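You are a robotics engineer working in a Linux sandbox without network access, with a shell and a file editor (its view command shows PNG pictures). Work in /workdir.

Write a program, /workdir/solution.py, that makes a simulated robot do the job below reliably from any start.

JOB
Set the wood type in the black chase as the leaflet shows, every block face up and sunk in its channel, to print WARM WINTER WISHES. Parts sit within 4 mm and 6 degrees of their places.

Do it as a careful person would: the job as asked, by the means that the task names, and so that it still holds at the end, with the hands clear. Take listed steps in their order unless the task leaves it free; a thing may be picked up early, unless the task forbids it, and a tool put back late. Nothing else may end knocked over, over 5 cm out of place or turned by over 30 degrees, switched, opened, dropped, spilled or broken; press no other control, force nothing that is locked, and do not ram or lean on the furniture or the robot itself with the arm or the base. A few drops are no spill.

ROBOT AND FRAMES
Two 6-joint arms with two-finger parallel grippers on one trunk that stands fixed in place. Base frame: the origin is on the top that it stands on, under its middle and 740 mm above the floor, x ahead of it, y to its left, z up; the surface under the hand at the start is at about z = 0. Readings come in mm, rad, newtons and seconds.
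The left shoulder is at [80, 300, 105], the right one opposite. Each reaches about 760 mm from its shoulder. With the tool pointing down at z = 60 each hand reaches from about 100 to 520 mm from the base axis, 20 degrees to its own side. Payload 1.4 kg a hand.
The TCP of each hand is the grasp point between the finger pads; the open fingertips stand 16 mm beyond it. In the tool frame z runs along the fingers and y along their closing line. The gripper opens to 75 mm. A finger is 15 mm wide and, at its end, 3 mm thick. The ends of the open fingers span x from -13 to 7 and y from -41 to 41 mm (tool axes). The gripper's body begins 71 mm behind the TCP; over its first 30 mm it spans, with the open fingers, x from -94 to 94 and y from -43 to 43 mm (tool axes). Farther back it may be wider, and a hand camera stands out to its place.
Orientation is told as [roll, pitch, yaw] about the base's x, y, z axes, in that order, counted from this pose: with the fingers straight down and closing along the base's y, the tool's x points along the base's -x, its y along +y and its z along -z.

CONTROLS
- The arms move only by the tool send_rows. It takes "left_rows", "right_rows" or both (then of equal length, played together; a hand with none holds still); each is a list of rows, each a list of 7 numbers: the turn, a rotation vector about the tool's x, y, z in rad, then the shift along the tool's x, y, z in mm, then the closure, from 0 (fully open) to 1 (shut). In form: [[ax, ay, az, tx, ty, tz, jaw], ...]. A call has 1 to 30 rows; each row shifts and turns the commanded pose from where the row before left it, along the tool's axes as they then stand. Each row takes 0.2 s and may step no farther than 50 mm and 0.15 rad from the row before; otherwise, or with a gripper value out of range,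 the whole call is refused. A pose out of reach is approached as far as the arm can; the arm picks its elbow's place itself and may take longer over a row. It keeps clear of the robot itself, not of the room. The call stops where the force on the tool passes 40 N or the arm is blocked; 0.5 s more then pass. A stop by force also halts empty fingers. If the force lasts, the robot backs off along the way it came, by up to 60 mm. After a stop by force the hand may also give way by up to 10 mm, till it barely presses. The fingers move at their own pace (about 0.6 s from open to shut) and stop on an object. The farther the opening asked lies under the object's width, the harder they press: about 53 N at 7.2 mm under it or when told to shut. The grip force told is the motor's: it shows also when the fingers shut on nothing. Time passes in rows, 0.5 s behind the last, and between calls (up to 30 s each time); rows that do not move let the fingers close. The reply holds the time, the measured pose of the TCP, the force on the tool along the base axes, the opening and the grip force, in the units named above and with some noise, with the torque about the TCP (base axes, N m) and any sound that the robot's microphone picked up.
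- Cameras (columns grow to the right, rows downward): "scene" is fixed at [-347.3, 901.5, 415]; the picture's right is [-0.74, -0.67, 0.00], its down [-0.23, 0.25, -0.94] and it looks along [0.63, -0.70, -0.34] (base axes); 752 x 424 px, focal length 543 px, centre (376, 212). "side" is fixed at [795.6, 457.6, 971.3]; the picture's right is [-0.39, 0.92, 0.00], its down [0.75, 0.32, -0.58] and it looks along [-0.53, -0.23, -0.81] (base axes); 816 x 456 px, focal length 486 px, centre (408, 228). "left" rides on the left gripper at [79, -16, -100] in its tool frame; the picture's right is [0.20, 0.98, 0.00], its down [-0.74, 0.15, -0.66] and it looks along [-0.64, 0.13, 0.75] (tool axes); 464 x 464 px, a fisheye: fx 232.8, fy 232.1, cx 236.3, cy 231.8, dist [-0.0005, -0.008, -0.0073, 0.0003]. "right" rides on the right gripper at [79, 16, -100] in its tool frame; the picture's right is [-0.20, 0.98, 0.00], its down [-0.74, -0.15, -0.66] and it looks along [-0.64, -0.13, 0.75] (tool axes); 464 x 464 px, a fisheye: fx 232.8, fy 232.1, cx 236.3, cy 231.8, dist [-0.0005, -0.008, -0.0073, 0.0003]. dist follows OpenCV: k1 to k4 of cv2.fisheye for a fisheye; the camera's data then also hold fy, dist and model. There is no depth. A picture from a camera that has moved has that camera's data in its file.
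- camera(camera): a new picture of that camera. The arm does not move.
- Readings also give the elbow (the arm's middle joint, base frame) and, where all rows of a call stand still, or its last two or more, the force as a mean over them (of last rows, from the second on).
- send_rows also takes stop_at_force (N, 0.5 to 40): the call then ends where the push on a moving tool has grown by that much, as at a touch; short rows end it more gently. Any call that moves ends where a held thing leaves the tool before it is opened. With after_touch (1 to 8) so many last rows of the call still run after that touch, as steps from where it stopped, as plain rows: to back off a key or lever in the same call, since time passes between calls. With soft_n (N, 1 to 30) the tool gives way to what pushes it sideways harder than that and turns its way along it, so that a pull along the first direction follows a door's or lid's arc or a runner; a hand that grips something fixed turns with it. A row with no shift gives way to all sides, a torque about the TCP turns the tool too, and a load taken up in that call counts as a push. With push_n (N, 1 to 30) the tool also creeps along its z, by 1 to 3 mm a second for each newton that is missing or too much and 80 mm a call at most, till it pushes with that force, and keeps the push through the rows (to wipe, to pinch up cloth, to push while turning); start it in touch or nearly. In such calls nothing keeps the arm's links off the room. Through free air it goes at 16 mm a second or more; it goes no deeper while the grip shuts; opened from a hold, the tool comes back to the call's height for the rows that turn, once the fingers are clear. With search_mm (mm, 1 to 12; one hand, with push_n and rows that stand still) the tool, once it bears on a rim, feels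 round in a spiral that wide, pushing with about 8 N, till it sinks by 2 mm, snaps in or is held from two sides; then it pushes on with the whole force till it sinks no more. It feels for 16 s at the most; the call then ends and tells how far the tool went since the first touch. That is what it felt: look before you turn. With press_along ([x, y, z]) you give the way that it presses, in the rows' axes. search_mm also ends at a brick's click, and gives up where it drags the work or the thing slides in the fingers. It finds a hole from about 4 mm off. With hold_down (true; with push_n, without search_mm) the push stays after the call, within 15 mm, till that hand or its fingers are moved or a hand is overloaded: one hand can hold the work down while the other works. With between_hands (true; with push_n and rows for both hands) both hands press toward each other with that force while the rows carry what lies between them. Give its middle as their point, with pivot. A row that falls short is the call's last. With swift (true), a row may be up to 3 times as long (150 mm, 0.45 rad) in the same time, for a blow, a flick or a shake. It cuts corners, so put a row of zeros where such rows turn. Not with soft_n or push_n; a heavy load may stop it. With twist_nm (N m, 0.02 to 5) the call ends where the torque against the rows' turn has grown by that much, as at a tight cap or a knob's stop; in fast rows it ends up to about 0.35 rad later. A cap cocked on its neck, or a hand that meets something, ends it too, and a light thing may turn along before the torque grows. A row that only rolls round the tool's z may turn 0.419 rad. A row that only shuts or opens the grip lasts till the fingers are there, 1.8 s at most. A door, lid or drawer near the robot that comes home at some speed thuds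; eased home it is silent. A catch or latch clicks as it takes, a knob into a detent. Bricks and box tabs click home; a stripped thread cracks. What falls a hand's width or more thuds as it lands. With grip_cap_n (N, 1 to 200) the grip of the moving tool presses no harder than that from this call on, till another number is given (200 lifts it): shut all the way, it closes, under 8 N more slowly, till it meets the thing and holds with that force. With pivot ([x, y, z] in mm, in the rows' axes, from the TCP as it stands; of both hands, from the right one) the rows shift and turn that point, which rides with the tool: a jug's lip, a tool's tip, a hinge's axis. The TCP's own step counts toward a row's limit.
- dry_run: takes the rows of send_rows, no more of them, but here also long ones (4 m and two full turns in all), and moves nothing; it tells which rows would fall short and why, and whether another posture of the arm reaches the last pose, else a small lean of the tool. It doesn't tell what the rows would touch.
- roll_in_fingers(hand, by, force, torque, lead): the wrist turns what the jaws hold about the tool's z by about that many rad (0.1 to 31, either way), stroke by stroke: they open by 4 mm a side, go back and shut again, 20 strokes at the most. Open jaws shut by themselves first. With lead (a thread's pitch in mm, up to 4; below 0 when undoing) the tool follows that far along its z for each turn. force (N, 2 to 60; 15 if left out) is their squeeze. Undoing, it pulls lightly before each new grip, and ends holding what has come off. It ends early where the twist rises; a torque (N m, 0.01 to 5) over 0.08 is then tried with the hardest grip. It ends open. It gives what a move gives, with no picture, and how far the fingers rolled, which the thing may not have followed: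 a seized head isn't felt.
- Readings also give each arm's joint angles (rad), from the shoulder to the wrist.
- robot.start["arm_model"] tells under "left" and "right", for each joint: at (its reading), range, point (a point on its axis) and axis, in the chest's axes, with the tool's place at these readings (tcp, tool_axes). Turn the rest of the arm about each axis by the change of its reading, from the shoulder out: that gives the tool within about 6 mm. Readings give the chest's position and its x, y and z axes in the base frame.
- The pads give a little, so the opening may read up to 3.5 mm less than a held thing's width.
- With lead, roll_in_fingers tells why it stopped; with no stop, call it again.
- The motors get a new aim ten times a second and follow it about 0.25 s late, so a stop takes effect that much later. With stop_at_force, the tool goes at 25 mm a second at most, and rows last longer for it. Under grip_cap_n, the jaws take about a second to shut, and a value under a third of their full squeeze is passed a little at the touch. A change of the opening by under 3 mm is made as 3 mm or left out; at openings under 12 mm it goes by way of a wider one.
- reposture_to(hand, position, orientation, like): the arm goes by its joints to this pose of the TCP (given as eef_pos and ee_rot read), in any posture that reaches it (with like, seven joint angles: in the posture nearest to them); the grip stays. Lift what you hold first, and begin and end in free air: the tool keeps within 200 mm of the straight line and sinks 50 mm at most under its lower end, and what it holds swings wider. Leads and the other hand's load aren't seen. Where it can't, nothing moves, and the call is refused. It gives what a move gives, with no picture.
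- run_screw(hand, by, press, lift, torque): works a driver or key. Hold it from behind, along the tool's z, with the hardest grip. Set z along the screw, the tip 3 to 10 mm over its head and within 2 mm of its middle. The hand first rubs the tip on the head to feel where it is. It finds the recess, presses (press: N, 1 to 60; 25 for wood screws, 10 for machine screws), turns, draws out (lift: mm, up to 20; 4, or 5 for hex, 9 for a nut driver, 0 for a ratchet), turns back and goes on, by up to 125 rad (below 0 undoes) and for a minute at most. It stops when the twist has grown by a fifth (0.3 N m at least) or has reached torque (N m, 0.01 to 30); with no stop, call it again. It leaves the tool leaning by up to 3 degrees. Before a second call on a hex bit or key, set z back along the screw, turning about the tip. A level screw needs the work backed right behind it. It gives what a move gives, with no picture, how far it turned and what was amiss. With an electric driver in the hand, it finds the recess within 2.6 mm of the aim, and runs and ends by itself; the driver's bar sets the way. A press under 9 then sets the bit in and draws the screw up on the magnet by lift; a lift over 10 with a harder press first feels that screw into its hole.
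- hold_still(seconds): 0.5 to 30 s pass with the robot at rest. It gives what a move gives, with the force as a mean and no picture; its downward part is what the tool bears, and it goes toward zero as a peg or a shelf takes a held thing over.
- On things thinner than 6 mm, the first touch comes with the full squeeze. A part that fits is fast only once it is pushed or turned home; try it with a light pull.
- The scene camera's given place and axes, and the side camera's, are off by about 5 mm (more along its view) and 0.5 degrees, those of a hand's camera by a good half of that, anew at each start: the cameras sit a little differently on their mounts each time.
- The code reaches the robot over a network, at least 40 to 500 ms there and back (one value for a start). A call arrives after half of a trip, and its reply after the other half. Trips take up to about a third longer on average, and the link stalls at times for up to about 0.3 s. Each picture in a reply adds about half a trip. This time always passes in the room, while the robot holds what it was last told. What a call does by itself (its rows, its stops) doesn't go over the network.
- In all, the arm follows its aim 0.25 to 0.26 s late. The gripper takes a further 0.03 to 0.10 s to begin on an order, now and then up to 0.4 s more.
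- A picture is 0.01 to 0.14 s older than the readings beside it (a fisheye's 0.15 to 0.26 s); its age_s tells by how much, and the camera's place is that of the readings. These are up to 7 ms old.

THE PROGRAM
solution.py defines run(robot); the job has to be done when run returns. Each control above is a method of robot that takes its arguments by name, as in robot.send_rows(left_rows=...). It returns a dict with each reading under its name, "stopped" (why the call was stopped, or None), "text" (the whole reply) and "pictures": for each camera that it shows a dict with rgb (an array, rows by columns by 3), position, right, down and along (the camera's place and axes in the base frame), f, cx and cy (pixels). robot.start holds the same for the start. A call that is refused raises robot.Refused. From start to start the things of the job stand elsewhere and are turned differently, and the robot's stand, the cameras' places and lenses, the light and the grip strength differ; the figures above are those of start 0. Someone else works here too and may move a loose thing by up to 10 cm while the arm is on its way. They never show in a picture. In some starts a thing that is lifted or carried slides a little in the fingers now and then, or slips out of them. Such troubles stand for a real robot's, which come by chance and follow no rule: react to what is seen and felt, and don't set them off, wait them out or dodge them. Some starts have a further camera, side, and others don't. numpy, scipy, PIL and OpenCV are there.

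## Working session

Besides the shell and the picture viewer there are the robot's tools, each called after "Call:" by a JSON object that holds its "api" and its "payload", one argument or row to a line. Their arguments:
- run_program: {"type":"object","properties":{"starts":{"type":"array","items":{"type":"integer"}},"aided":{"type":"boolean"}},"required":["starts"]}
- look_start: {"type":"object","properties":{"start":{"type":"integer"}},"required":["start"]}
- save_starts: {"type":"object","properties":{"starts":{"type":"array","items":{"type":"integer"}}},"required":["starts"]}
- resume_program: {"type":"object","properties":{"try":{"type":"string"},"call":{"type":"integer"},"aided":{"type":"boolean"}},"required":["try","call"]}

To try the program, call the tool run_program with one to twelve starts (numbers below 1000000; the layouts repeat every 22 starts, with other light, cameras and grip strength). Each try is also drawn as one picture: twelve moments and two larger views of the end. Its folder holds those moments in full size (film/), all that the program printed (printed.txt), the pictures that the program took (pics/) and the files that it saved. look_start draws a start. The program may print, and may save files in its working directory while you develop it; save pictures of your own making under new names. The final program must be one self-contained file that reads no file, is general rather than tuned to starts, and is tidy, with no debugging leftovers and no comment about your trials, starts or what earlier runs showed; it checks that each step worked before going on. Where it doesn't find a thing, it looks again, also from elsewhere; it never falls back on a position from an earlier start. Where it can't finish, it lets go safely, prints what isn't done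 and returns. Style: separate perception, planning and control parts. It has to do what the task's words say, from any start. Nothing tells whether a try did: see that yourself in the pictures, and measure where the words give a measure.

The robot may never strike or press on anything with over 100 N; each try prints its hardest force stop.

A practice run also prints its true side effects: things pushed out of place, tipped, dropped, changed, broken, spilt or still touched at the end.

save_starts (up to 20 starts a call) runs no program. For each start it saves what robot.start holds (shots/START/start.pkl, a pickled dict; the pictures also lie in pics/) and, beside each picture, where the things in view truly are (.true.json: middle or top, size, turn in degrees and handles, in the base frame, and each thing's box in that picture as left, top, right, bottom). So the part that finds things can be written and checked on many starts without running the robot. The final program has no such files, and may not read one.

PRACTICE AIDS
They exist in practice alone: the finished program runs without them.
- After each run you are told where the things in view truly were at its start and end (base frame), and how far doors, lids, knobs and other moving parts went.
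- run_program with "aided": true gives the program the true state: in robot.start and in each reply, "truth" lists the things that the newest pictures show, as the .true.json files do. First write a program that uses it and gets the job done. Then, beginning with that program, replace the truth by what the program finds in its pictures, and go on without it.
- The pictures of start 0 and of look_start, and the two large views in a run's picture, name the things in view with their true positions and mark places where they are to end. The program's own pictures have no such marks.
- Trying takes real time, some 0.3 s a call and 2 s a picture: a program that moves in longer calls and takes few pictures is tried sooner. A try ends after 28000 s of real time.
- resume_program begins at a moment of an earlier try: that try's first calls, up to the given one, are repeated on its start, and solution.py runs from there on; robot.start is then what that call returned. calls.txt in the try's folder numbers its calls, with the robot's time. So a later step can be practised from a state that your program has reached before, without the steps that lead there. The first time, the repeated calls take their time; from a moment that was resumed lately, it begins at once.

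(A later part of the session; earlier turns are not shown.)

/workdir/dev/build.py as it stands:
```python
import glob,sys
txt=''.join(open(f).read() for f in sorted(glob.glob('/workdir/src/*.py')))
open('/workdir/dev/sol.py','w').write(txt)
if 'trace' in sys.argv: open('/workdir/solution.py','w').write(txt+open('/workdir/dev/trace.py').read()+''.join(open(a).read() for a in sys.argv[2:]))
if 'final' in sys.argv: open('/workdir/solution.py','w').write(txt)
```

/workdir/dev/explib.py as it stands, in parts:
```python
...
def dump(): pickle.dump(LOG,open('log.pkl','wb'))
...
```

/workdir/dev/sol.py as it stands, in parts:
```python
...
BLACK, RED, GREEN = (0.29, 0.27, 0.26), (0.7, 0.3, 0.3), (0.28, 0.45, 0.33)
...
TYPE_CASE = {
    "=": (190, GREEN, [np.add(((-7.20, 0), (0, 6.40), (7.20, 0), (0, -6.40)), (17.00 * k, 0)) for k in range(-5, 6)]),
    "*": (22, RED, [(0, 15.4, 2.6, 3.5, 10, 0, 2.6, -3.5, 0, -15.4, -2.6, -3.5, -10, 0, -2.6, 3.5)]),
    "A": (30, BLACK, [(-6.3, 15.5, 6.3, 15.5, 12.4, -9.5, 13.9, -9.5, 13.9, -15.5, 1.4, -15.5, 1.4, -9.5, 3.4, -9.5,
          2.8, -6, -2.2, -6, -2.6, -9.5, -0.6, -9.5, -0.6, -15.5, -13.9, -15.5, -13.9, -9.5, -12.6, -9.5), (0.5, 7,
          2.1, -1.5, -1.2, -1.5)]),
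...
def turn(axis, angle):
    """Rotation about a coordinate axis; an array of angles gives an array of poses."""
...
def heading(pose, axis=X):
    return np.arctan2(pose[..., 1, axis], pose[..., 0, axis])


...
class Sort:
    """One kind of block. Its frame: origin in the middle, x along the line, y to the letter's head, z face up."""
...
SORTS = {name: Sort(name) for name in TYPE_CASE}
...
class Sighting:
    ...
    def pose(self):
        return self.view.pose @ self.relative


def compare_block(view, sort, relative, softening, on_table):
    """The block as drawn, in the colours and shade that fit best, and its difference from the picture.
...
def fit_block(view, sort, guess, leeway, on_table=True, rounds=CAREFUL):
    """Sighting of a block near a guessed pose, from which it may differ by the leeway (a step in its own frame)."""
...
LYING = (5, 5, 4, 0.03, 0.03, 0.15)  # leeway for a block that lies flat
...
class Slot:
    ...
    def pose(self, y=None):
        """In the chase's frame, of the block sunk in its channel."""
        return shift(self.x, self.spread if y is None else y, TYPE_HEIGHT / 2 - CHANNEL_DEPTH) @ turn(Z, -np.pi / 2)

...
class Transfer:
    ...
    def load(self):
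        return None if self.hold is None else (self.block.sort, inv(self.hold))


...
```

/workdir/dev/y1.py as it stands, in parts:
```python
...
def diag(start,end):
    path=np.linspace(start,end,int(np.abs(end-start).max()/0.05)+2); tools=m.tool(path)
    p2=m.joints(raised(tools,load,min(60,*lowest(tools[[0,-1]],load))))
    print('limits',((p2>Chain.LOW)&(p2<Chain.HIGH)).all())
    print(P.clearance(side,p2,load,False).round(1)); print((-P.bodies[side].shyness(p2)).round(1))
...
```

```bash
cd /workdir; cat src/d_fit.py; cat src/g_search.py
```

```text
# ======================================================================================
# Perception
# ======================================================================================

class Lens:
    """The fisheye of a hand camera."""

    def __init__(self, picture):
        self.focal = np.array([picture["f"], picture["fy"]])
        self.centre = np.array([picture["cx"], picture["cy"]])
        self.distortion = np.r_[np.asarray(picture["dist"])[::-1], 1.0]
        self.size = np.array(picture["rgb"].shape[1::-1])
        offsets = (np.stack(np.meshgrid(*map(np.arange, self.size)), -1) - self.centre) / self.focal
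        angle = radius = norm(offsets, axis=-1, keepdims=True) + 1e-9
        for _ in range(5):
            angle = radius / np.polyval(self.distortion, angle ** 2)
        self.rays = np.concatenate([offsets * np.sin(angle) / radius, np.cos(angle)], -1)

    def project(self, points):
        radius = np.hypot(points[..., :1], points[..., 1:2]) + 1e-9
        angle = np.minimum(np.arctan2(radius, points[..., 2:]), 1.6)
        return points[..., :2] * (angle * np.polyval(self.distortion, angle ** 2) / radius) * self.focal + self.centre


@dataclass(eq=False)
class View:
    """A picture of a hand camera."""
    side: str
    lens: Lens
    image: np.ndarray
    clear: np.ndarray  # 1 where the picture shows the room, 0 where it shows the hand
    joints: np.ndarray  # as read
    pose: np.ndarray  # of the camera, as well as it is known

    def pixels(self, points):
        return self.lens.project((points - self.pose[:3, 3]) @ self.pose[:3, :3])

    def shows(self, points):
        return sample(self.clear, self.pixels(points)) > 0.99


def sample(image, pixels, interpolation=cv2.INTER_LINEAR):
    """The image's values at these pixels; 0 outside it."""
    flat = np.float32(pixels).reshape(-1, 2)
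    padded = np.pad(flat, ((0, 256 - len(flat) % 256), (0, 0))).reshape(-1, 256, 2)
    values = cv2.remap(image, padded, None, interpolation).reshape((-1,) + image.shape[2:])
    return values[:len(flat)].reshape(pixels.shape[:-1] + image.shape[2:])


def blur(image, sigma):
    return cv2.GaussianBlur(image, (0, 0), sigma) if sigma else image


# ---- Blocks: draw the block as the camera would see it, compare, and adjust its pose ----

BACKDROP, END, FLANK, UNDERSIDE, SHOULDER, WALL, FACE = range(7)
FINE = 4  # drawing is done this much finer than the picture
SOFTNESS = 0.7  # of the pictures, in pixels
SHADOW_WIDTH = {True: 10.0, False: 4.0}  # of the soft edges of shadows in mm, on the table and under the hand
CAREFUL = (2.5, 2.5, 1.5, 1.5, 1.5, 0.7, 0.7, 0.7, 0, 0, 0)  # added blur, round by round


class Sort:
    """One kind of block. Its frame: origin in the middle, x along the line, y to the letter's head, z face up."""

    def __init__(self, name):
        self.name = name
        self.width, ink, outlines = TYPE_CASE[name]
        self.is_border = name == "="
        self.depth = BORDER_DEPTH if self.is_border else LINE_DEPTH
        self.half = np.array([self.width, self.depth, TYPE_HEIGHT]) / 2
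        self.outlines = [np.reshape(outline, (-1, 2)) for outline in outlines]
        self.glyph = [spaced(np.insert(outline, 2, self.half[Z], 1), 9, closed=True) for outline in self.outlines]
        foot = self.half * [(1, 1, -1), (-1, 1, -1), (-1, -1, -1), (1, -1, -1)]
        top = foot + (0, 0, TYPE_HEIGHT - RELIEF)
        self.corners = np.vstack([foot, foot * (1, 1, -1)])
        faces = [(UNDERSIDE, (0, 0, -1), foot), (SHOULDER, (0, 0, 1), top)]
        for i, normal in enumerate([(0, 1, 0), (-1, 0, 0), (0, -1, 0), (1, 0, 0)]):
            faces.append((END if i % 2 else FLANK, normal, [top[i], top[i - 3], foot[i - 3], foot[i]]))
        self.faces = [(part, np.array(normal), spaced(corners, 9, closed=True)) for part, normal, corners in faces]
        self.colours = np.array([TABLE_GREY, SHADED_WOOD, SHADED_WOOD, PALE_WOOD, PALE_WOOD, SHADED_WOOD, ink])
        self.ink = cv2.fillPoly(np.zeros(np.int32(self.half[1::-1] * 2 * FINE), np.float32),
                                [np.int32((outline + self.half[:2]) * FINE) for outline in self.outlines], 1)
        self.edges = np.vstack([spaced(loop, 12, closed=True) for loop in (self.corners[:4], self.corners[4:])])
        self.skin, self.skin_normals, self.skin_shares = box_skin(self.half - (0, 0, 0.5))

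    def inked(self, points):
        return sample(self.ink, (points + self.half)[:, :2] * FINE) > 0.5

    def draw(self, lens, pose, corner, size):
        """How much of each pixel of a window each part of the block covers; the pose is in the camera's frame."""
        def trace(points):
            return np.int32(np.round(((lens.project(carry(pose, points)) - corner + 0.5) * FINE - 0.5) * 8))

        eye = inv(pose)[:3, 3]
        parts = np.zeros(size[::-1] * FINE, np.uint8)
        for part, normal, outline in self.faces:
            if normal @ (eye - outline[0]) > 0:
                cv2.fillPoly(parts, [trace(outline)], part, shift=3)
        if eye[Z] > self.half[Z]:
            ends = [(trace(outline - (0, 0, RELIEF)), trace(outline)) for outline in self.glyph]
            for level in (0, 0.25, 0.5, 0.75, 1):
                layer = [np.int32(low + (high - low) * level) for low, high in ends]
                cv2.fillPoly(parts, layer, FACE if level == 1 else WALL, shift=3)
        cover = [cv2.resize(cv2.compare(parts, part, cv2.CMP_EQ), tuple(size), interpolation=cv2.INTER_AREA)
                 for part in range(len(self.colours))]
        return np.dstack(cover) / np.float32(255)


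SORTS = {name: Sort(name) for name in TYPE_CASE}


@dataclass
class Sighting:
    """A thing's pose in the frame of a camera."""
    view: View
    relative: np.ndarray
    covariance: np.ndarray  # of a step in the thing's frame
    misfit: float
    sort: Sort = None
    share: float = 1.0  # how much of the thing the picture shows

    @property
    def pose(self):
        return self.view.pose @ self.relative


def compare_block(view, sort, relative, softening, on_table):
    """The block as drawn, in the colours and shade that fit best, and its difference from the picture.

    Off the table only its top is drawn, among whatever colours the picture shows round that.
    """
    outline = view.lens.project(carry(relative, np.vstack([face[2] for face in sort.faces])))
    margin = 4 + 2 * softening if on_table else 7 + 3 * softening
    corner = np.clip(outline.min(0) - margin, 0, view.lens.size).astype(int)
    size = np.clip(outline.max(0) + margin + 1, 0, view.lens.size).astype(int) - corner
    if size.min() < 8:
        return None
    window = np.s_[corner[1]:corner[1] + size[1], corner[0]:corner[0] + size[0]]
    cover = blur(sort.draw(view.lens, relative, corner, size), np.hypot(SOFTNESS, softening))
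    image, clear = blur(view.image[window], softening), blur(view.clear[window], softening) > 0.9
    wanted, ground = cover[..., BACKDROP] < 0.98, 0
    if not on_table:
        around = cover[..., :SHOULDER].sum(-1, keepdims=True)
        outside = np.float32(around > 0.97) * clear[..., None]
        near = blur(outside, 1 + softening)
        ground = around * blur(image * outside, 1 + softening) / (near[..., None] + 1e-6)
        wanted, clear = around[..., 0] < 0.9, clear & ((around[..., 0] < 0.03) | (near > 0.005))
        cover[..., :SHOULDER] = 0
    used, image = wanted & clear, image - ground
    if used.sum() < 60:
        return None
    weight, shade = np.float32(used), np.ones(used.shape + (1,), np.float32)
    reach = max(SHADOW_WIDTH[on_table] * view.lens.focal[0] / norm(relative[:3, 3]), 4 * softening)
    for _ in range(2):
        basis = (cover * shade)[used]
        weighted = basis.T * weight[used]
        colours = np.linalg.solve(weighted @ basis + 2 * np.eye(len(sort.colours)),
                                  weighted @ image[used] + 2 * sort.colours)
        flat = cover @ np.float32(colours)
        shade = ((blur(weight * (flat * image).sum(-1), reach) + 1e-3)
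                 / (blur(weight * (flat * flat).sum(-1), reach) + 1e-3))[..., None]
        contrast = norm(colours[SHOULDER]) * 0.7
        difference = (flat * shade - image) / contrast
        weight = np.float32(used / (1 + (difference ** 2).sum(-1) / 0.15 ** 2))
    oddness = norm(chroma(colours) - chroma(sort.colours), axis=1)[[SHOULDER, FACE]].max()
    dullness = max(0.0, 0.7 * ink_contrast(sort.colours) - ink_contrast(colours))
    misfit = np.sqrt((difference[used] ** 2).sum(-1).mean()) + dullness + max(0.0, oddness - 0.12)
    misfit += 0 if sort.is_border else 0.1 * greenness(colours[FACE])
    drawn = (flat * shade + ground) / contrast
    return drawn, difference, weight, view.lens.rays[window], misfit, used.sum() / wanted.sum()


def ink_contrast(colours):
    return norm(colours[SHOULDER] - colours[FACE]) / norm(colours[SHOULDER])


def chroma(colours):
    return colours / np.maximum(colours.sum(-1, keepdims=True), 1e-3)


def colour_cast(view):
    """A camera's tint, from the commonest colour below it, which is the table's grey."""
    colours = chroma(blur(view.image, 2)[(view.clear > 0.5) & (view.lens.rays @ view.pose[2, :3] < -0.6)])
    commonest = np.median(colours, 0)
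    for reach in (0.03, 0.02, 0.01, 0.01):
        commonest = np.average(colours, 0, np.exp(-norm((colours - commonest) / reach, axis=1) ** 2) + 1e-9)
    return commonest / chroma(np.array(TABLE_GREY))


def greenness(colours):
    """1 for the diamonds' green, 0 for wood, ink and table."""
    return np.clip((chroma(colours) @ (-1, 1, 0) - 0.03) / 0.045, 0, 1)


def fit_block(view, sort, guess, leeway, on_table=True, rounds=CAREFUL):
    """Sighting of a block near a guessed pose, from which it may differ by the leeway (a step in its own frame)."""
    start = relative = inv(view.pose) @ guess
    prior = np.diag(1 / np.square(leeway))
    for softening in rounds:
        compared = compare_block(view, sort, relative, softening, on_table)
        if compared is None:
            return None
        drawn, difference, weight, rays, misfit, share = compared
        used = weight > 0
        eye, rays = inv(relative)[:3, 3], rays[used] @ relative[:3, :3]
        high = sort.half - (0, 0, RELIEF / 2)
        points = np.clip(eye + rays * box_crossing(eye, rays, -sort.half, high)[0][:, None], -sort.half, high)
        flow = pixel_flow(view.lens, relative, points)
        down, right = (slope[used][..., None] for slope in np.gradient(drawn, axis=(0, 1)))
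        jacobian = -(right * flow[:, None, 0] + down * flow[:, None, 1]).reshape(-1, 6)
        weighted = jacobian.T * np.repeat(weight[used], 3) / 0.15 ** 2 / (3 + 8 * softening ** 2)
        information = weighted @ jacobian
        pull = weighted @ difference[used].ravel() + prior @ to_step(inv(start) @ relative)
        relative = relative @ to_pose(-np.linalg.solve(information + prior, pull))
    return Sighting(view, relative, inv(information + prior / 100), misfit, sort, share)


def pixel_flow(lens, relative, points):
    """How the pixels of a thing's points move with a step of the thing: an array of points x 2 x 6."""
    seen = carry(relative, points)
    pixels = lens.project(seen)
    flow = np.stack([(lens.project(seen + 0.01 * axis) - pixels) / 0.01 for axis in relative[:3, :3].T], -1)
    return np.concatenate([flow, np.cross(points[:, None], flow)], -1)


# ---- Searching a picture for the chase, the leaflet and blocks ----

def in_sight(view_pose, points, boxes):
    """Whether no box stands between the camera and the points."""
    free = np.ones(points.shape[:-1], bool)
    for pose, half in boxes:
        local = (points - pose[:3, 3]) @ pose[:3, :3]
        enter, leave = box_crossing(local, (inv(pose) @ view_pose)[:3, 3] - local, -half, half)
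        free &= (enter > leave) | (leave < 0) | (enter > 1)
    return free


class Overhead:
    """A picture as if taken from straight above a level plane; rows run along x, columns along y."""

    def __init__(self, view, height, pitch, radius, boxes=()):
        self.view, self.height, self.pitch = view, height, pitch
        steps = np.arange(-radius, radius, pitch)
        self.points = np.stack(np.broadcast_arrays(view.pose[0, 3] + steps[:, None], view.pose[1, 3] + steps, height), -1)
        pixels = view.pixels(self.points)
        self.known = (sample(view.clear, pixels) > 0.99) & (np.hypot(steps[:, None], steps) < radius)
        self.known[self.known] = in_sight(view.pose, self.points[self.known], boxes)
        self.image = sample(blur(view.image, 0.6), pixels) + 0.02
        self.grey = self.bare = self.woody = np.zeros_like(self.known)
        self.contrast = np.zeros_like(self.image)
        grey = self.known & (norm(chroma(self.image) - chroma(np.array(TABLE_GREY)), axis=-1) < 0.06)
        if grey.sum() > 100:
            table = np.median(self.image[grey], axis=0)
            light = self.image.sum(-1) / table.sum()
            self.woody = self.known & (contrast_to(table * light[..., None], self.image)[..., 1] > 0.2) & (light > 0.3)
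            self.grey = (self.known & (norm(chroma(self.image) - chroma(table), axis=-1) < 0.035) & (light > 0.5)
                         & (light < 1.45))
            self.bare = self.grey & (blur(np.float32(self.woody), 8 / pitch) < 0.02)
            weight = np.float32(self.bare)
            light = (blur(weight * light, 25 / pitch) + 0.02) / (blur(weight, 25 / pitch) + 0.02)
            self.contrast = contrast_to(table * light[..., None], self.image) * self.known[..., None]

    def on_table(self, pose, half):
        """Whether the table's grey lies round a box."""
        ring = carry(pose, spaced((half + 16) * [(1, 1, 0), (-1, 1, 0), (-1, -1, 0), (1, -1, 0)], 6, closed=True))
        grey, known = (sample(np.float32(mask), self.cells(ring)).sum() for mask in (self.grey, self.known))
        return grey > 0.55 * known

    def cells(self, points):
        """Column and row of points of the plane."""
        return (points[..., :2] - self.points[0, 0, :2])[..., ::-1] / self.pitch

    def stencil(self, radius):
        """Offsets, in the plane, of the cells of a square template."""
        cells = int(radius / self.pitch)
        return np.stack(np.meshgrid(*[np.arange(-cells, cells + 1) * self.pitch] * 2, indexing="ij"), -1)


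def contrast_to(ground, colours):
    """How much brighter, yellower and redder than the ground colours are."""
    return np.float32((np.divide(colours, ground) - 1) @ np.array([[0.33, 0, 1], [0.33, 1.5, -1], [0.33, -1.5, 0]]))


def search_chase(view):
    """The best sighting of the chase anywhere in a picture, or None."""
    plan = Overhead(view, CHASE_TOP, 3, 480)
    warm, red = np.clip(plan.contrast[..., 1] / 0.5, 0, 1), np.clip(plan.contrast[..., 2] / 0.4 - 1, 0, 1)
    warm = np.float32((warm - 0.3) * plan.known)
    guesses = []
    for angle in np.radians(np.arange(-24, 25, 3)):
        x, y = np.moveaxis(plan.stencil(160) @ turn(Z, angle)[:2, :2], -1, 0)
        inside = (np.abs(x) < CHASE_OUTSIDE[X]) & (np.abs(y) < CHASE_OUTSIDE[Y])
        rails = sum((np.abs(x) > low) & (np.abs(x) < high) for low, high in RAILS) * (np.abs(y) < CHASE_INSIDE[Y])
        mark = (x > RED_MARK[0]) & (x < RED_MARK[1]) & (np.abs(y) < RED_MARK[2])
        score = (cv2.filter2D(warm, -1, np.float32(rails - 0.3 * inside), borderType=cv2.BORDER_CONSTANT)
                 + cv2.filter2D(red, -1, np.float32(3 * mark), borderType=cv2.BORDER_CONSTANT))
        guesses.append((score.max(), angle, plan.points.reshape(-1, 3)[score.argmax()]))
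    _, angle, place = max(guesses, key=lambda guess: guess[0])
    spacing = RAILS[1][0] - RAILS[0][0]
    found = [sight_chase(view, shift(*place) @ turn(Z, angle) @ shift(k * spacing), leeway=(15,) * 3 + (0.07,) * 3,
                         reaches=(14, 12, 9, 6, 4, 3)) for k in (-1, 0, 1)]
    return max((sighting for sighting in found if sighting and sighting.share > 0.4 and sighting.misfit < 0.15),
               key=lambda sighting: sighting.share * (1 - 3 * sighting.misfit), default=None)


def search_leaflet(views, chase):
    """The pose of the leaflet behind the chase, from the white margin at its foot and sides, or None."""
    sheet, rim = turn(Y, LEAFLET_LEAN), 4
    across, up = np.linspace(-0.95, 0.95, 24) * LEAFLET_HALF_WIDTH, np.linspace(6, 110, 12)
    inner = [carry(sheet, [(0, y, rim) for y in across] + [(0, s * (LEAFLET_HALF_WIDTH - rim), z) for s in (1, -1) for z in up])]
    outer = [[(-rim, y, 0) for y in across], carry(sheet, [(0, s * (LEAFLET_HALF_WIDTH + rim), z) for s in (1, -1) for z in up])]
    points = np.vstack(inner + outer)
    whiteness = [np.float32(np.log(view.image.min(-1) + 0.02)) for view in views]
    best = np.array([CHASE_OUTSIDE[X] + 45, 0, 0])
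    for reach in ((45, 80, 0.15), (8, 12, 0.03)):
        trials = best + np.stack(np.meshgrid(*[np.linspace(-r, r, 19) for r in reach]), -1).reshape(-1, 3)
        poses = levelled(chase, 0) @ shift(trials[:, 0], trials[:, 1]) @ turn(Z, trials[:, 2])
        placed = carry(poses, points).reshape(len(trials), 2, -1, 3)
        step, count = 0, 0
        for view, white in zip(views, whiteness):
            pixels = view.pixels(placed)
            seen = sample(view.clear, pixels).min(1) > 0.99
            step = step + seen * np.clip(-np.diff(sample(white, pixels), axis=1)[:, 0] / 0.3, -1, 1)
            count = count + seen
        score = (step / (count + 0.5)).mean(1)
        best = trials[score.argmax()]
    return poses[score.argmax()] if score.max() > 0.4 else None


class LetterStencils:
    """The letters and the star at all headings, as they stand out from the table in an Overhead, at several slants."""

    PITCH, CELLS, REACH = 2.0, 17, 12  # a cell's size; in cells, half a stencil and how far round it is tried
    HEIGHT, EYE, SLANTS = TYPE_HEIGHT - 1, 200.0, np.array([0.1, 0.35, 0.6, 0.85, 1.1])

    def __init__(self):
        self.kinds = [(sort, angle) for sort in SORTS.values() if not sort.is_border for angle in
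                      np.radians(np.arange(0, 180 if sort.name in EITHER_WAY_UP + NEARLY_EITHER_WAY_UP else 360, 12))]
        self.stencils = [np.array([self.draw(sort, angle, slant).ravel() for sort, angle in self.kinds])
                         for slant in self.SLANTS]

    def project(self, points):
        return points[..., 1::-1] * (self.EYE / self.PITCH) / -points[..., 2:]

    def draw(self, sort, angle, slant):
        pose = shift(slant * self.EYE, 0, TYPE_HEIGHT / 2 - self.HEIGHT - self.EYE) @ turn(Z, angle)
        corner = np.array([0, slant * (self.EYE - self.HEIGHT / 2) / self.PITCH]) - self.CELLS
        cover = blur(sort.draw(self, pose, corner, np.full(2, 2 * self.CELLS + 1)), 0.7)
        stencil = cover @ contrast_to(TABLE_GREY, sort.colours) * 0.8
        return stencil - stencil.mean((0, 1)) * (1, 0, 0)

    def guesses(self, plan, wanted):
        """For each place that looks like a block, the likeliest poses of each sort."""
        wood, groups = blur(np.float32(plan.woody & wanted), 8 / plan.pitch), []
        while wood.max() > 0.06 and len(groups) < 30:
            place = plan.points.reshape(-1, 3)[wood.argmax()]
            group = self.guesses_at(plan, place)
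            wood[norm(plan.points - place, axis=-1) < 20] = 0
            if group and all(norm((group[0][1] - other[0][1])[:2, 3]) > 15 for other in groups):
                wood[box_distance(plan.points, group[0][1], group[0][0].half) < 22] = 0
                groups.append(group)
        return groups

    def guesses_at(self, plan, place):
        ray = place - plan.view.pose[:3, 3]
        level = np.abs(self.SLANTS - np.hypot(*ray[:2]) / -ray[Z]).argmin()
        frame = shift(*place) @ turn(Z, np.arctan2(ray[Y], ray[X]))
        steps = np.arange(-self.CELLS - self.REACH, self.CELLS + self.REACH + 1) * self.PITCH
        points = carry(frame, np.stack(np.broadcast_arrays(steps[:, None], steps, 0), -1))
        patches = np.lib.stride_tricks.sliding_window_view(sample(plan.contrast, plan.cells(points)),
                                                           (2 * self.CELLS + 1,) * 2 + (3,))
        stencils = np.float32(self.stencils[level])
        score = 2 * patches.reshape(-1, stencils.shape[1]) @ stencils.T - (stencils ** 2).sum(1)
        if score.max() < 2:
            return []
        middles = points[self.CELLS:-self.CELLS, self.CELLS:-self.CELLS].reshape(-1, 3)
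        middles = middles + frame[:3, X] * self.SLANTS[level] * self.HEIGHT / 2 - (0, 0, self.HEIGHT - TYPE_HEIGHT / 2)
        score[norm(middles - middles[score.max(1).argmax()], axis=1) > 14] = -np.inf
        group = []
        for kind in np.argsort(-score.max(0)):
            sort, angle = self.kinds[kind]
            pose = shift(*middles[score[:, kind].argmax()]) @ turn(Z, heading(frame) + angle)
            tried = [other for other_sort, other in group if other_sort is sort]
            if len(tried) < 2 and all(pose[:3, X] @ other[:3, X] < 0.8 for other in tried):
                group.append((sort, pose))
        return group[:8]


STENCILS = LetterStencils()


def border_guesses(plan, wanted):
    """For each row of green diamonds, the pose of a border."""
    green = (greenness(plan.image) > 0.5) & wanted & plan.known & (blur(np.float32(plan.woody), 2) > 0.03)
    count, labels = cv2.connectedComponents(cv2.dilate(np.uint8(green), np.ones((6, 6))))
    groups = []
    for label in range(1, count):
        points = plan.points[(labels == label) & green][:, :2]
        if len(points) > 30:
            middle = points.mean(0)
            along = np.linalg.svd(points - middle, full_matrices=False)[2][0]
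            phase = np.angle(np.exp(2j * np.pi * ((points - middle) @ along) / DIAMOND_PITCH).sum())
            pose = (shift(*middle + along * phase / (2 * np.pi) * DIAMOND_PITCH, TYPE_HEIGHT / 2)
                    @ turn(Z, np.arctan2(along[1], along[0])))
            groups.append([(SORTS["="], count_diamonds(plan.view, pose)[0])])
    return groups


def count_diamonds(view, pose):
    """A border's pose moved by whole diamonds to where its row ends, and whether an end shows."""
    places, shifts = np.arange(-12, 13), np.array(sorted(range(-6, 7), key=abs))
    points = carry(pose, [(place * DIAMOND_PITCH, 0, TYPE_HEIGHT / 2) for place in places])
    steep = (points - view.pose[:3, 3]) @ -pose[:3, Z] > 0.45 * norm(points - view.pose[:3, 3], axis=1)
    present = (greenness(sample(blur(view.image, 1), view.pixels(points))) - 0.5) * view.shows(points) * steep
    score = np.where(np.abs(places - shifts[:, None]) <= 5, 1, -1) @ present - 0.03 * np.abs(shifts)
    return pose @ shift(shifts[score.argmax()] * DIAMOND_PITCH), np.diff(np.sort(score)[-2:])[0] > 0.6


FINE_FIT, GOOD_FIT, POOR_FIT, SHADED_FIT = 0.1, 0.15, 0.22, 0.28
LYING = (5, 5, 4, 0.03, 0.03, 0.15)  # leeway for a block that lies flat


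def identify(view, guesses, on_table=True):
    """The sighting that fits best of these sorts and poses, or None, and whether it leaves no doubt of the sort."""
    found = []
    for rounds, keep in (((2.0, 1.5, 1.0), 4), ((0.7, 0), 4)):
        found = [fit_block(view, sort, pose, LYING, on_table, rounds) for sort, pose in guesses]
        found = sorted((sighting for sighting in found if sighting), key=lambda sighting: sighting.misfit)[:keep]
        guesses = [(sighting.sort, sighting.pose) for sighting in found]
    if not found or found[0].misfit > 1.5 * POOR_FIT:
        return None, False
    best = sight_block(view, found[0].sort, found[0].pose, on_table)
    if best is None:
        return None, False
    rival = min((other.misfit for other in found if other.sort is not best.sort), default=1)
    enough = count_diamonds(view, best.pose)[1] if best.sort.is_border else best.share > 0.7
    return best, best.misfit < GOOD_FIT and enough and rival > 1.25 * best.misfit


def verify_block(view, sort, guess):
    """Sighting of a block of this sort on the table, at or near a guessed pose, or None; and whether another lies there."""
    found = sight_block(view, sort, guess)
    if sort.is_border or (found and found.misfit < FINE_FIT):
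        return found, False
    plan = Overhead(view, STENCILS.HEIGHT, 2, 1.3 * (view.pose[2, 3] - STENCILS.HEIGHT))
    rival, sure = identify(view, STENCILS.guesses_at(plan, np.r_[guess[:2, 3], STENCILS.HEIGHT]))
    if rival is None or (found and not sure and rival.misfit > 0.8 * found.misfit):
        return found, False
    if rival.sort is sort and norm((rival.pose - guess)[:2, 3]) < 25:
        return rival, False
    supplanted = rival.sort is not sort and box_distance(guess[:3, 3], rival.pose, rival.sort.half) < 0 and (sure or found)
    return None if supplanted else found, bool(supplanted)


def sight_block(view, sort, guess, on_table=True, leeway=LYING):
    """Sighting of a block of this sort near a guessed pose, the right way up if that is a close call, or None."""
    found = fit_block(view, sort, guess, leeway, on_table)
    if found and sort.is_border:
        found = fit_block(view, sort, count_diamonds(view, found.pose)[0], leeway, on_table, (0.7, 0, 0))
    if found and on_table and sort.name in NEARLY_EITHER_WAY_UP:
        other = fit_block(view, sort, found.pose @ turn(Z, np.pi), leeway, on_table, (0.7, 0, 0))
        found = other if other and other.misfit < 0.97 * found.misfit else found
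    return found if found and found.misfit < (POOR_FIT if on_table else SHADED_FIT) and found.share > 0.3 else None


def sight_loosely(view, sort, guess, leeway, slips):
    """Sighting of a block off the table, or None.

    It is taken to lean as guessed, unless another lean, or a slip by one of these steps, fits clearly better.
    """
    steady = sight_block(view, sort, guess, False, np.multiply(leeway, (1, 1, 1, 0.04, 0.04, 1)))
    poses = [guess]
    if steady is None or steady.misfit > GOOD_FIT:
        trials = [fit_block(view, sort, guess @ to_pose(np.array(slip, float)), leeway, False, CAREFUL[:6]) for slip in slips]
        poses += [trial.pose for trial in sorted(filter(None, trials), key=lambda trial: trial.misfit)[:2]]
    found = [steady] + [sight_block(view, sort, pose, False, leeway) for pose in poses]
    return min(filter(None, found), key=lambda trial: trial.misfit * (0.85 if trial is steady else 1), default=None)


def halfway_in_depth(sighting, expected):
    """A sighted pose, moved a little toward the expected one along the line of sight, which a picture tells least well."""
    ray = (sighting.pose - sighting.view.pose)[:3, 3] / norm(sighting.relative[:3, 3])
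    return shift(*ray * np.clip((expected - sighting.pose)[:3, 3] @ ray / 2, -2, 2)) @ sighting.pose
```

```bash
cd /workdir; cat dev/z2.py; echo ------; cat dev/z3.py; echo -----; cat dev/y9.py; echo ----; cat src/c_geometry.py
```

```text
import r1,tr,glob,re,os,sol,pickle
from sol import *
K={5:((292,288),0),14:((376,633),-107)}; S=SORTS['S']; keep=[]
for d in sorted(glob.glob('/workdir/runs/0[23]*_start*')):
    n=int(d.split('start')[1].split('_')[0])%22
    if n not in K or not os.path.exists(d+'/trace.pkl'): continue
    run=os.path.basename(d); L=open(d+'/log.txt').read()
    ps=[r1.parse(m) for m in re.findall(r'block S True \((.*?)\)',L)]
    ps=[p for p in ps if norm(p[:2,3]-K[n][0])<45]
    if not ps: continue
    pose=ps[0]
    if np.cos(heading(pose)-np.radians(K[n][1]))<0: pose=pose@turn(Z,np.pi)
    try: D,M,V=tr.load(run)
    except Exception: continue
    out=[]
    for c,v in V.items():
        if norm(v.pose[:3,3]-pose[:3,3])<260 and v.shows(pose[None,:3,3])[0] and norm((v.pose-pose)[:2,3])<v.pose[2,3]:
            f=fit_block(v,S,pose,LYING,True)
            if not f or f.misfit>.15 or f.share<.9: continue
            g=fit_block(v,S,f.pose@turn(Z,np.pi),LYING,True,(.7,0,0))
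            if g: out.append(f"{np.log(g.misfit/f.misfit):+.2f}({norm(f.relative[:3,3]):.0f})"); keep.append((v,f.relative))
    print(run,n,*out,flush=True)
pickle.dump(keep,open('s_views.pkl','wb'))
------
# crops of all good views of S, N, H on the table, grouped by block
import r1,tr,glob,re,os,sol,pickle,copy
from sol import *
K={5:((292,288),0),14:((376,633),-107)}; G=[]
def crop(v,pose):
    c=np.clip(v.pixels(pose[:3,3]).astype(int)-60,0,464-120); w=np.s_[c[1]:c[1]+120,c[0]:c[0]+120]
    l=copy.copy(v.lens); l.centre=l.centre-c; l.size=np.array([120,120]); l.rays=np.float32(l.rays[w])
    return replace(v,lens=l,image=v.image[w].copy(),clear=v.clear[w].copy())
for d in sorted(glob.glob('/workdir/runs/0[23]*_start*')):
    n=int(d.split('start')[1].split('_')[0])%22
    if not os.path.exists(d+'/trace.pkl'): continue
    run=os.path.basename(d); L=open(d+'/log.txt').read()
    bl=re.findall(r'block ([SNH]) True \((.*?)\)',L)
    if not bl: continue
    try: D,M,V=tr.load(run)
    except Exception: continue
    for k,p in bl:
        pose=r1.parse(p); known=False
        if k=='S' and n in K and norm(pose[:2,3]-K[n][0])<45:
            known=True
            if np.cos(heading(pose)-np.radians(K[n][1]))<0: pose=pose@turn(Z,np.pi)
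        if k=='N':
            t=[x for e in V and D if e[0]=='view' and len(e)>6 and e[6] for x in e[6] if x['name']=='letter n block'][:1]
            if t and norm(pose[:2,3]-t[0]['centre'][:2])<45:
                known=True
                if np.cos(heading(pose)-np.radians(t[0]['yaw']))<0: pose=pose@turn(Z,np.pi)
        vs=[]
        for c,v in V.items():
            if norm(v.pose[:3,3]-pose[:3,3])<230 and v.shows(pose[None,:3,3])[0] and norm((v.pose-pose)[:2,3])<v.pose[2,3]:
                f=fit_block(v,SORTS[k],pose,LYING,True)
                if f and f.misfit<.15 and f.share>.9 and norm((f.pose-pose)[:2,3])<12: vs.append((crop(v,f.pose),f.relative))
        if vs: G.append(dict(run=run,layout=n,name=k,at=pose[:2,3],yaw=heading(pose),known=known,views=vs[:8]))
pickle.dump(G,open('crops.pkl','wb'))
for k in 'SNH': print(k,sum(g['name']==k for g in G),sum(len(g['views']) for g in G if g['name']==k),sum(g['known'] for g in G if g['name']==k))
-----
import r1,tr,glob,re,os,sol
from sol import *
A={'N':[],'S':[]}
for d in sorted(glob.glob('/workdir/runs/03[45]_*')):
    run=os.path.basename(d); L=open(d+'/log.txt').read()
    D,M,V=tr.load(run); row=[]
    for m in re.finditer(r'block ([NS]) True \((.*?)\)',L):
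        pose=r1.parse(m[2]); s=SORTS[m[1]]; out=[]
        for c,v in V.items():
            if norm(v.pose[:3,3]-pose[:3,3])<260 and v.shows(pose[None,:3,3])[0] and norm((v.pose-pose)[:2,3])<v.pose[2,3]:
                f=fit_block(v,s,pose,LYING,True,(1.5,.7,0))
                if not f or f.misfit>.15 or f.share<.9: continue
                g=fit_block(v,s,f.pose@turn(Z,np.pi),LYING,True,(.7,0,0))
                if g: out.append(np.log(g.misfit/f.misfit))
        if out: A[m[1]].append(np.array(out)); row.append(f"{m[1]}: n={len(out)} med {np.median(out):+.2f} min {min(out):+.2f}")
    print(run[4:],' | '.join(row),flush=True)
for k,v in A.items():
    a=np.concatenate([x*np.sign(np.median(x)) for x in v]); print(k,len(a),np.percentile(a,(0,2,5,10,25,50,75)).round(2))
----

# ======================================================================================
# Geometry
# ======================================================================================

X, Y, Z = 0, 1, 2


def shift(x=0.0, y=0.0, z=0.0):
    """Translation; arrays of values give an array of poses."""
    offset = np.stack(np.broadcast_arrays(x, y, z), -1)
    pose = np.tile(np.eye(4), offset.shape[:-1] + (1, 1))
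    pose[..., :3, 3] = offset
    return pose


def turn(axis, angle):
    """Rotation about a coordinate axis; an array of angles gives an array of poses."""
    pose = np.tile(np.eye(4), np.shape(angle) + (1, 1))
    i, j = (axis + 1) % 3, (axis + 2) % 3
    pose[..., i, i] = pose[..., j, j] = np.cos(angle)
    pose[..., j, i] = np.sin(angle)
    pose[..., i, j] = -np.sin(angle)
    return pose


def to_pose(step):
    """The pose of a step, which is a shift followed by a rotation vector; an array of steps gives an array of poses."""
    pose = shift(*by_axis(step[..., :3]))
    pose[..., :3, :3] = Rotation.from_rotvec(step[..., 3:].reshape(-1, 3)).as_matrix().reshape(step.shape[:-1] + (3, 3))
    return pose


def to_step(pose):
    return np.r_[pose[:3, 3], Rotation.from_matrix(pose[:3, :3]).as_rotvec()]


def carry(pose, points):
    """Points of a frame, told in the frame that its pose is given in."""
    return np.asarray(points) @ np.swapaxes(pose[..., :3, :3], -1, -2) + pose[..., None, :3, 3]


def adjoint(pose):
    """Matrix that tells a small step of a frame as a step of the frame it is given in."""
    rotation = pose[:3, :3]
    return np.block([[rotation, np.cross(pose[:3, 3], rotation.T).T], [np.zeros((3, 3)), rotation]])


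def heading(pose, axis=X):
    return np.arctan2(pose[..., 1, axis], pose[..., 0, axis])


def levelled(pose, height):
    """The upright pose at this height with the same place and heading."""
    return shift(pose[0, 3], pose[1, 3], height) @ turn(Z, heading(pose))


def blend(first, second, part):
    return first @ to_pose(part * to_step(inv(first) @ second))


def in_batches(function, cases, size=400):
    """A function's values for many cases, taken a few at a time to spare memory."""
    return np.concatenate([function(cases[first:first + size]) for first in range(0, max(len(cases), 1), size)])


def by_axis(vectors):
    return np.ascontiguousarray(np.moveaxis(vectors, -1, 0))


def box_distance(points, pose, half):
    """Signed distance of points from a box."""
    beyond = by_axis(np.abs((points - pose[:3, 3]) @ pose[:3, :3]) - half)
    return norm(np.maximum(beyond, 0), axis=0) + np.minimum(beyond.max(0), 0)


def box_crossing(origins, directions, low, high):
    """Ray parameters at which rays enter and leave boxes that lie along the axes."""
    directions = np.where(np.abs(directions) < 1e-9, 1e-9, directions)
    a, b = by_axis((low - origins) / directions), by_axis((high - origins) / directions)
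    return np.minimum(a, b).max(0), np.maximum(a, b).min(0)


def box_skin(half):
    """Points all over a box, most of all on its top; the normals there, and the share of the surface each stands for."""
    rows = []
    for axis, sign in product(range(3), (1, -1)):
        counts = np.clip(np.round(half / (1.7 if (axis, sign) == (Z, 1) else 3.5)), 3, 30).astype(int)
        ticks = [[sign] if i == axis else (np.arange(count) + 0.5) * 2 / count - 1 for i, count in enumerate(counts)]
        area = np.delete(half / counts, axis).prod()
        rows += [(half * point, np.eye(3)[axis] * sign, area) for point in product(*ticks)]
    points, normals, areas = map(np.array, zip(*rows))
    return points, normals, areas / areas.sum()


def spaced(corners, spacing, closed=False):
    """Points along a polyline, its corners among them, no farther apart than the spacing."""
    corners = np.asarray(corners, float)
    ends = np.roll(corners, -1, 0) if closed else corners[1:]
    pieces = [np.linspace(a, b, int(norm(b - a) / spacing) + 1, endpoint=False) for a, b in zip(corners, ends)]
    return np.vstack(pieces if closed else pieces + [corners[-1:]])


class Chain:
    """Kinematics of one arm. Joints: azimuth, shoulder, elbow, wrist pitch, wrist swing, roll."""

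    UPPER, FORE, BEND, WRIST = 264.0, 252.2, 0.2402, 74.1
    SHOULDER_OUT = 20.0
    TOOL = shift(44.0, 0.0, 166.1)
    LOW = np.array([-2.58, -1.536, 0.035, -1.536, -1.536, -2.059])
    HIGH = np.array([2.58, 2.059, 3.054, 1.536, 1.536, 2.059])
    TO_STOP = 0.035  # from these limits to the joints' hard stops
    AXES = ((Z, 1), (Y, 1), (Y, 1), (Y, 1), (X, -1), (Z, 1))

    def __init__(self, side):
        self.side = side
        self.root = np.array([60.0, 300.0 * side, 105.0])
        self.links = [shift(*self.root), shift(self.SHOULDER_OUT), shift(z=self.UPPER),
                      shift(-self.FORE * np.sin(self.BEND), 0, self.FORE * np.cos(self.BEND)),
                      shift(z=self.WRIST), np.eye(4)]

    def frames(self, joints):
        """The frame behind each joint, then the tool's."""
        frames = [np.eye(4)]
        for link, (axis, sign), angle in zip(self.links, self.AXES, np.moveaxis(joints, -1, 0)):
            frames.append(frames[-1] @ link @ turn(axis, sign * angle))
        return frames[1:] + [frames[-1] @ self.TOOL]

    def tool(self, joints):
        return self.frames(joints)[-1]

    def twists(self, joints):
        """Per joint (columns), the step of the base frame that a turn of it gives the tool."""
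        axes = [(frame[:3, 3], sign * frame[:3, axis]) for frame, (axis, sign) in zip(self.frames(joints), self.AXES)]
        return np.array([np.r_[np.cross(point, axis), axis] for point, axis in axes]).T

    def joints(self, tool, nearest=False):
        """Joint angles for poses of the tool. Where the arm is too short they are NaN, or else the nearest ones."""
        wrist = (tool @ inv(self.TOOL))[..., :3, 3] - self.root
        azimuth = np.arctan2(wrist[..., 1], wrist[..., 0])
        local = turn(Z, -azimuth) @ tool
        swing = np.arcsin(np.clip(local[..., 1, 2], -1, 1))
        pitch = np.arctan2(local[..., 0, 2], local[..., 2, 2]) % (2 * np.pi)
        roll = heading(turn(X, swing) @ turn(Y, -pitch) @ local)
        out = np.hypot(wrist[..., 0], wrist[..., 1]) - self.SHOULDER_OUT - self.WRIST * np.sin(pitch)
        up = wrist[..., 2] - self.WRIST * np.cos(pitch)
        cosine = (out ** 2 + up ** 2 - self.UPPER ** 2 - self.FORE ** 2) / (2 * self.UPPER * self.FORE)
        elbow = np.where(nearest | (np.abs(cosine) <= 1), np.arccos(np.clip(cosine, -1, 0.99 if nearest else 1)), np.nan)
        shoulder = np.arctan2(out, up) - np.arctan2(self.FORE * np.sin(elbow), self.UPPER + self.FORE * np.cos(elbow))
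        elbow = elbow + self.BEND
        return np.stack([azimuth, shoulder, elbow, pitch - shoulder - elbow, swing, roll], -1)
```

```bash
cd /workdir/dev; python3 build.py; cat > z4.py <<'E'
import pickle,sol,time,sys
from sol import *
G=[g for g in pickle.load(open('crops.pkl','rb')) if g['name']=='S']
def mk(o):
    TYPE_CASE['S']=(25,BLACK,[o.ravel()]); return Sort('S')
o=-SORTS['S'].outlines[0]
def refit(S,v,rel): return fit_block(v,S,v.pose@rel,LYING,True,(.7,0,0))
def label(S):
    allr=[];kn=[];mis=[]
    for g in G:
        fs=[(refit(S,v,r),refit(S,v,r@turn(Z,np.pi))) for v,r in g['views']]
        ok=[(a,b) for a,b in fs if a and b]
        rs=np.array([np.log(b.misfit/a.misfit) for a,b in ok])
        if g['known']: kn+=list(rs.round(2))
        flip=rs.sum()<0 and not g['known']
        g['views']=[(p[int(flip)].view,p[int(flip)].relative) for p in ok]; g['r']=rs*(-1 if flip else 1)
        allr+=list(g['r']); mis+=[p[int(flip)].misfit for p in ok]
    allr=np.array(allr); print('known',kn,'ratio pct',np.percentile(allr,(0,2,5,10,25,50,75)).round(2),'wrong',(allr<0).mean().round(3),'misfit',np.median(mis).round(4),flush=True)
def res(S,vs,ws=None):
    out=[];W=[]
    for i,(v,r) in enumerate(vs):
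        c=compare_block(v,S,r,0,True)
        w=np.sqrt(c[2]) if ws is None else ws[i]
        W.append(w); out.append((c[1]*w[...,None]).ravel())
    return np.concatenate(out),W
for it in range(7):
    S=mk(o); label(S)
    vs=[x for g in G for x in g['views'] if norm(x[1][:3,3])<200][:140]
    r0,W=res(S,vs); J=[]
    t=np.roll(o,-1,0)-np.roll(o,1,0); n=t[:,::-1]*(1,-1)/norm(t,axis=1,keepdims=True)
    dirs=[(i,d) for i in range(len(o)) for d in (n[i],n[i][::-1]*(1,-1))]
    for i,d in dirs:
        p=o.copy(); p[i]+=0.4*d; q=o.copy(); q[i]-=0.4*d
        J.append((res(mk(p),vs,W)[0]-res(mk(q),vs,W)[0])/0.8)
    J=np.array(J); H=J@J.T; st=-np.linalg.solve(H+np.eye(len(H))*np.median(np.diag(H))*0.1,J@r0)
    for (i,d),s in zip(dirs,st): o=o.copy(); o[i]+=np.clip(s,-1,1)*d
    print(it,len(vs),'step',np.abs(st).max().round(2),flush=True)
    pickle.dump((o,G),open('s_fit.pkl','wb'))
label(mk(o)); print(o.round(1).ravel().tolist())
E
timeout 570 python3 z4.py
```

```text
known [np.float64(0.19), np.float64(0.24), np.float64(0.08), np.float64(0.1), np.float64(0.1), np.float64(0.19), np.float64(0.11)] ratio pct [-0.04  0.02  0.03  0.05  0.08  0.12  0.17] wrong 0.004 misfit 0.0882
0 140 step 0.34
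known [np.float64(0.24), np.float64(0.25), np.float64(0.13), np.float64(0.16), np.float64(0.16), np.float64(0.21), np.float64(0.09)] ratio pct [0.02 0.06 0.07 0.1  0.14 0.19 0.24] wrong 0.0 misfit 0.082
1 140 step 0.18
known [np.float64(0.22), np.float64(0.25), np.float64(0.21), np.float64(0.22), np.float64(0.22), np.float64(0.22), np.float64(0.11)] ratio pct [0.04 0.06 0.08 0.1  0.17 0.21 0.28] wrong 0.0 misfit 0.08
2 140 step 0.12
known [np.float64(0.23), np.float64(0.25), np.float64(0.25), np.float64(0.24), np.float64(0.23), np.float64(0.25), np.float64(0.07)] ratio pct [0.02 0.06 0.09 0.11 0.18 0.23 0.29] wrong 0.0 misfit 0.0789
3 140 step 0.1
known [np.float64(0.22), np.float64(0.27), np.float64(0.22), np.float64(0.26), np.float64(0.23), np.float64(0.23), np.float64(0.08)] ratio pct [-0.01  0.07  0.09  0.11  0.18  0.24  0.29] wrong 0.004 misfit 0.0792
4 140 step 0.07
known [np.float64(0.2), np.float64(0.26), np.float64(0.21), np.float64(0.24), np.float64(0.22), np.float64(0.23), np.float64(0.11)] ratio pct [0.02 0.07 0.09 0.12 0.18 0.24 0.3 ] wrong 0.0 misfit 0.0784
5 140 step 0.06
known [np.float64(0.22), np.float64(0.26), np.float64(0.25), np.float64(0.25), np.float64(0.24), np.float64(0.24), np.float64(0.12)] ratio pct [0.   0.08 0.09 0.12 0.18 0.25 0.3 ] wrong 0.0 misfit 0.0784
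6 140 step 0.08
known [np.float64(0.19), np.float64(0.24), np.float64(0.26), np.float64(0.28), np.float64(0.24), np.float64(0.21), np.float64(0.13)] ratio pct [0.04 0.08 0.09 0.11 0.19 0.25 0.3 ] wrong 0.0 misfit 0.0784
[11.1, -13.5, 5.2, -15.3, -1.1, -15.7, -6.1, -14.5, -9.5, -12.0, -11.3, -8.4, -11.4, -3.4, -10.2, -0.4, -7.7, 2.3, -0.6, 5.9, 0.7, 7.0, -1.7, 7.6, -3.4, 5.6, -10.2, 6.1, -10.2, 13.1, -4.9, 15.2, 1.5, 15.6, 7.0, 14.3, 10.4, 11.3, 11.5, 7.0, 11.2, 3.1, 10.1, 0.5, 7.2, -2.5, 0.5, -5.6, -0.5, -7.3, 1.8, -7.8, 3.2, -5.4, 11.1, -5.8]
```

```bash
cd /workdir/dev; cp s_fit.pkl s_fit_S.pkl; sed -e "s/g\['name'\]=='S'/g['name']=='H'/; s/TYPE_CASE\['S'\]=(25,BLACK,\[o.ravel()\]); return Sort('S')/TYPE_CASE['H']=(31,BLACK,[o.ravel()]); return Sort('H')/; s/o=-SORTS\['S'\].outlines\[0\]/o=SORTS['H'].outlines[0].astype(float)/; s/s_fit.pkl/h_fit.pkl/; s/range(7)/range(4)/" z4.py > z5.py; cat >> z5.py <<'E'
for g in G[:38]: print(g['run'],g['layout'],round(np.degrees(heading(g['views'][0][0].pose@g['views'][0][1]))),g['r'].round(2))
E
timeout 570 python3 z5.py
```

```text
known [] ratio pct [-0.08 -0.05 -0.04 -0.02 -0.    0.01  0.03] wrong 0.278 misfit 0.097
0 87 step 0.32
known [] ratio pct [-0.05 -0.04 -0.03 -0.02 -0.01  0.02  0.05] wrong 0.323 misfit 0.0897
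1 87 step 0.19
known [] ratio pct [-0.06 -0.03 -0.02 -0.01 -0.    0.02  0.04] wrong 0.286 misfit 0.0888
2 87 step 0.17
known [] ratio pct [-0.08 -0.05 -0.03 -0.02  0.    0.02  0.04] wrong 0.233 misfit 0.0869
3 87 step 0.13
known [] ratio pct [-0.08 -0.05 -0.04 -0.03 -0.01  0.02  0.05] wrong 0.323 misfit 0.0873
[2.2, 2.8, 2.1, 9.0, 0.5, 8.7, 0.6, 15.7, 14.4, 15.7, 14.5, 8.9, 12.8, 9.1, 12.8, -9.2, 14.5, -8.9, 14.5, -15.8, 0.6, -15.7, 0.5, -8.9, 2.2, -9.1, 2.1, -3.4, -2.1, -3.2, -2.1, -9.1, -0.4, -8.9, -0.6, -15.8, -14.5, -15.7, -14.5, -9.1, -12.7, -8.9, -12.7, 8.9, -14.5, 9.0, -14.4, 15.7, -0.6, 15.7, -0.5, 8.8, -2.1, 9.1, -2.1, 2.8]
026_start61 17 -105 [0.01]
027_start34 12 93 [-0.02  0.06]
027_start41 19 -14 [0.05 0.06 0.04]
027_start59 15 141 [-0.    0.07]
027_start61 17 -106 [ 0.05  0.06 -0.03  0.04 -0.02  0.03 -0.03  0.03]
027_start69 3 55 [-0.    0.07  0.03  0.01 -0.01  0.04]
027_start75 9 32 [-0.03  0.07]
028_start34 12 93 [0.05]
028_start61 17 -105 [0.05 0.05]
028_start69 3 55 [-0.01  0.04]
028_start70 4 172 [ 0.03  0.03  0.02  0.03  0.01 -0.05  0.02  0.02]
031_start73 7 -3 [ 0.06  0.05 -0.    0.04  0.01 -0.02]
031_start76 10 67 [0.05]
031_start83 17 75 [0.02]
031_start84 18 -76 [0.05]
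032_start74 8 80 [-0.    0.02  0.07]
032_start76 10 67 [0.]
032_start83 17 75 [0.03]
033_start72 6 80 [ 0.05 -0.01 -0.04 -0.05  0.01  0.    0.02  0.01]
033_start73 7 165 [0.01]
033_start74 8 80 [ 0.02 -0.02]
033_start83 17 74 [ 0.04 -0.03]
034_start88 0 14 [0.07 0.06 0.06]
034_start89 1 131 [ 0.08 -0.08]
034_start90 2 -11 [ 0.01 -0.01  0.01]
034_start91 3 -126 [ 0.04 -0.05 -0.05  0.07  0.02 -0.01]
034_start92 4 171 [ 0.09 -0.04  0.04 -0.04]
034_start93 5 -90 [0.08]
034_start94 6 79 [-0.01  0.03  0.04 -0.    0.04  0.08 -0.02 -0.03]
034_start95 7 -16 [-0.    0.05  0.02]
035_start100 12 93 [ 0.02  0.03  0.04 -0.01  0.06  0.01  0.03 -0.01]
035_start101 13 141 [0.01]
035_start102 14 55 [-0.02  0.02]
035_start110 0 14 [0.05 0.09]
035_start96 8 80 [ 0.05 -0.03]
035_start97 9 30 [-0.    0.08  0.09 -0.01 -0.01  0.07  0.05  0.02]
035_start98 10 67 [ 0.03  0.01  0.04 -0.02  0.01 -0.03 -0.01  0.09]
035_start99 11 -18 [ 0.01  0.01  0.03 -0.03 -0.01 -0.04  0.06  0.05]
```

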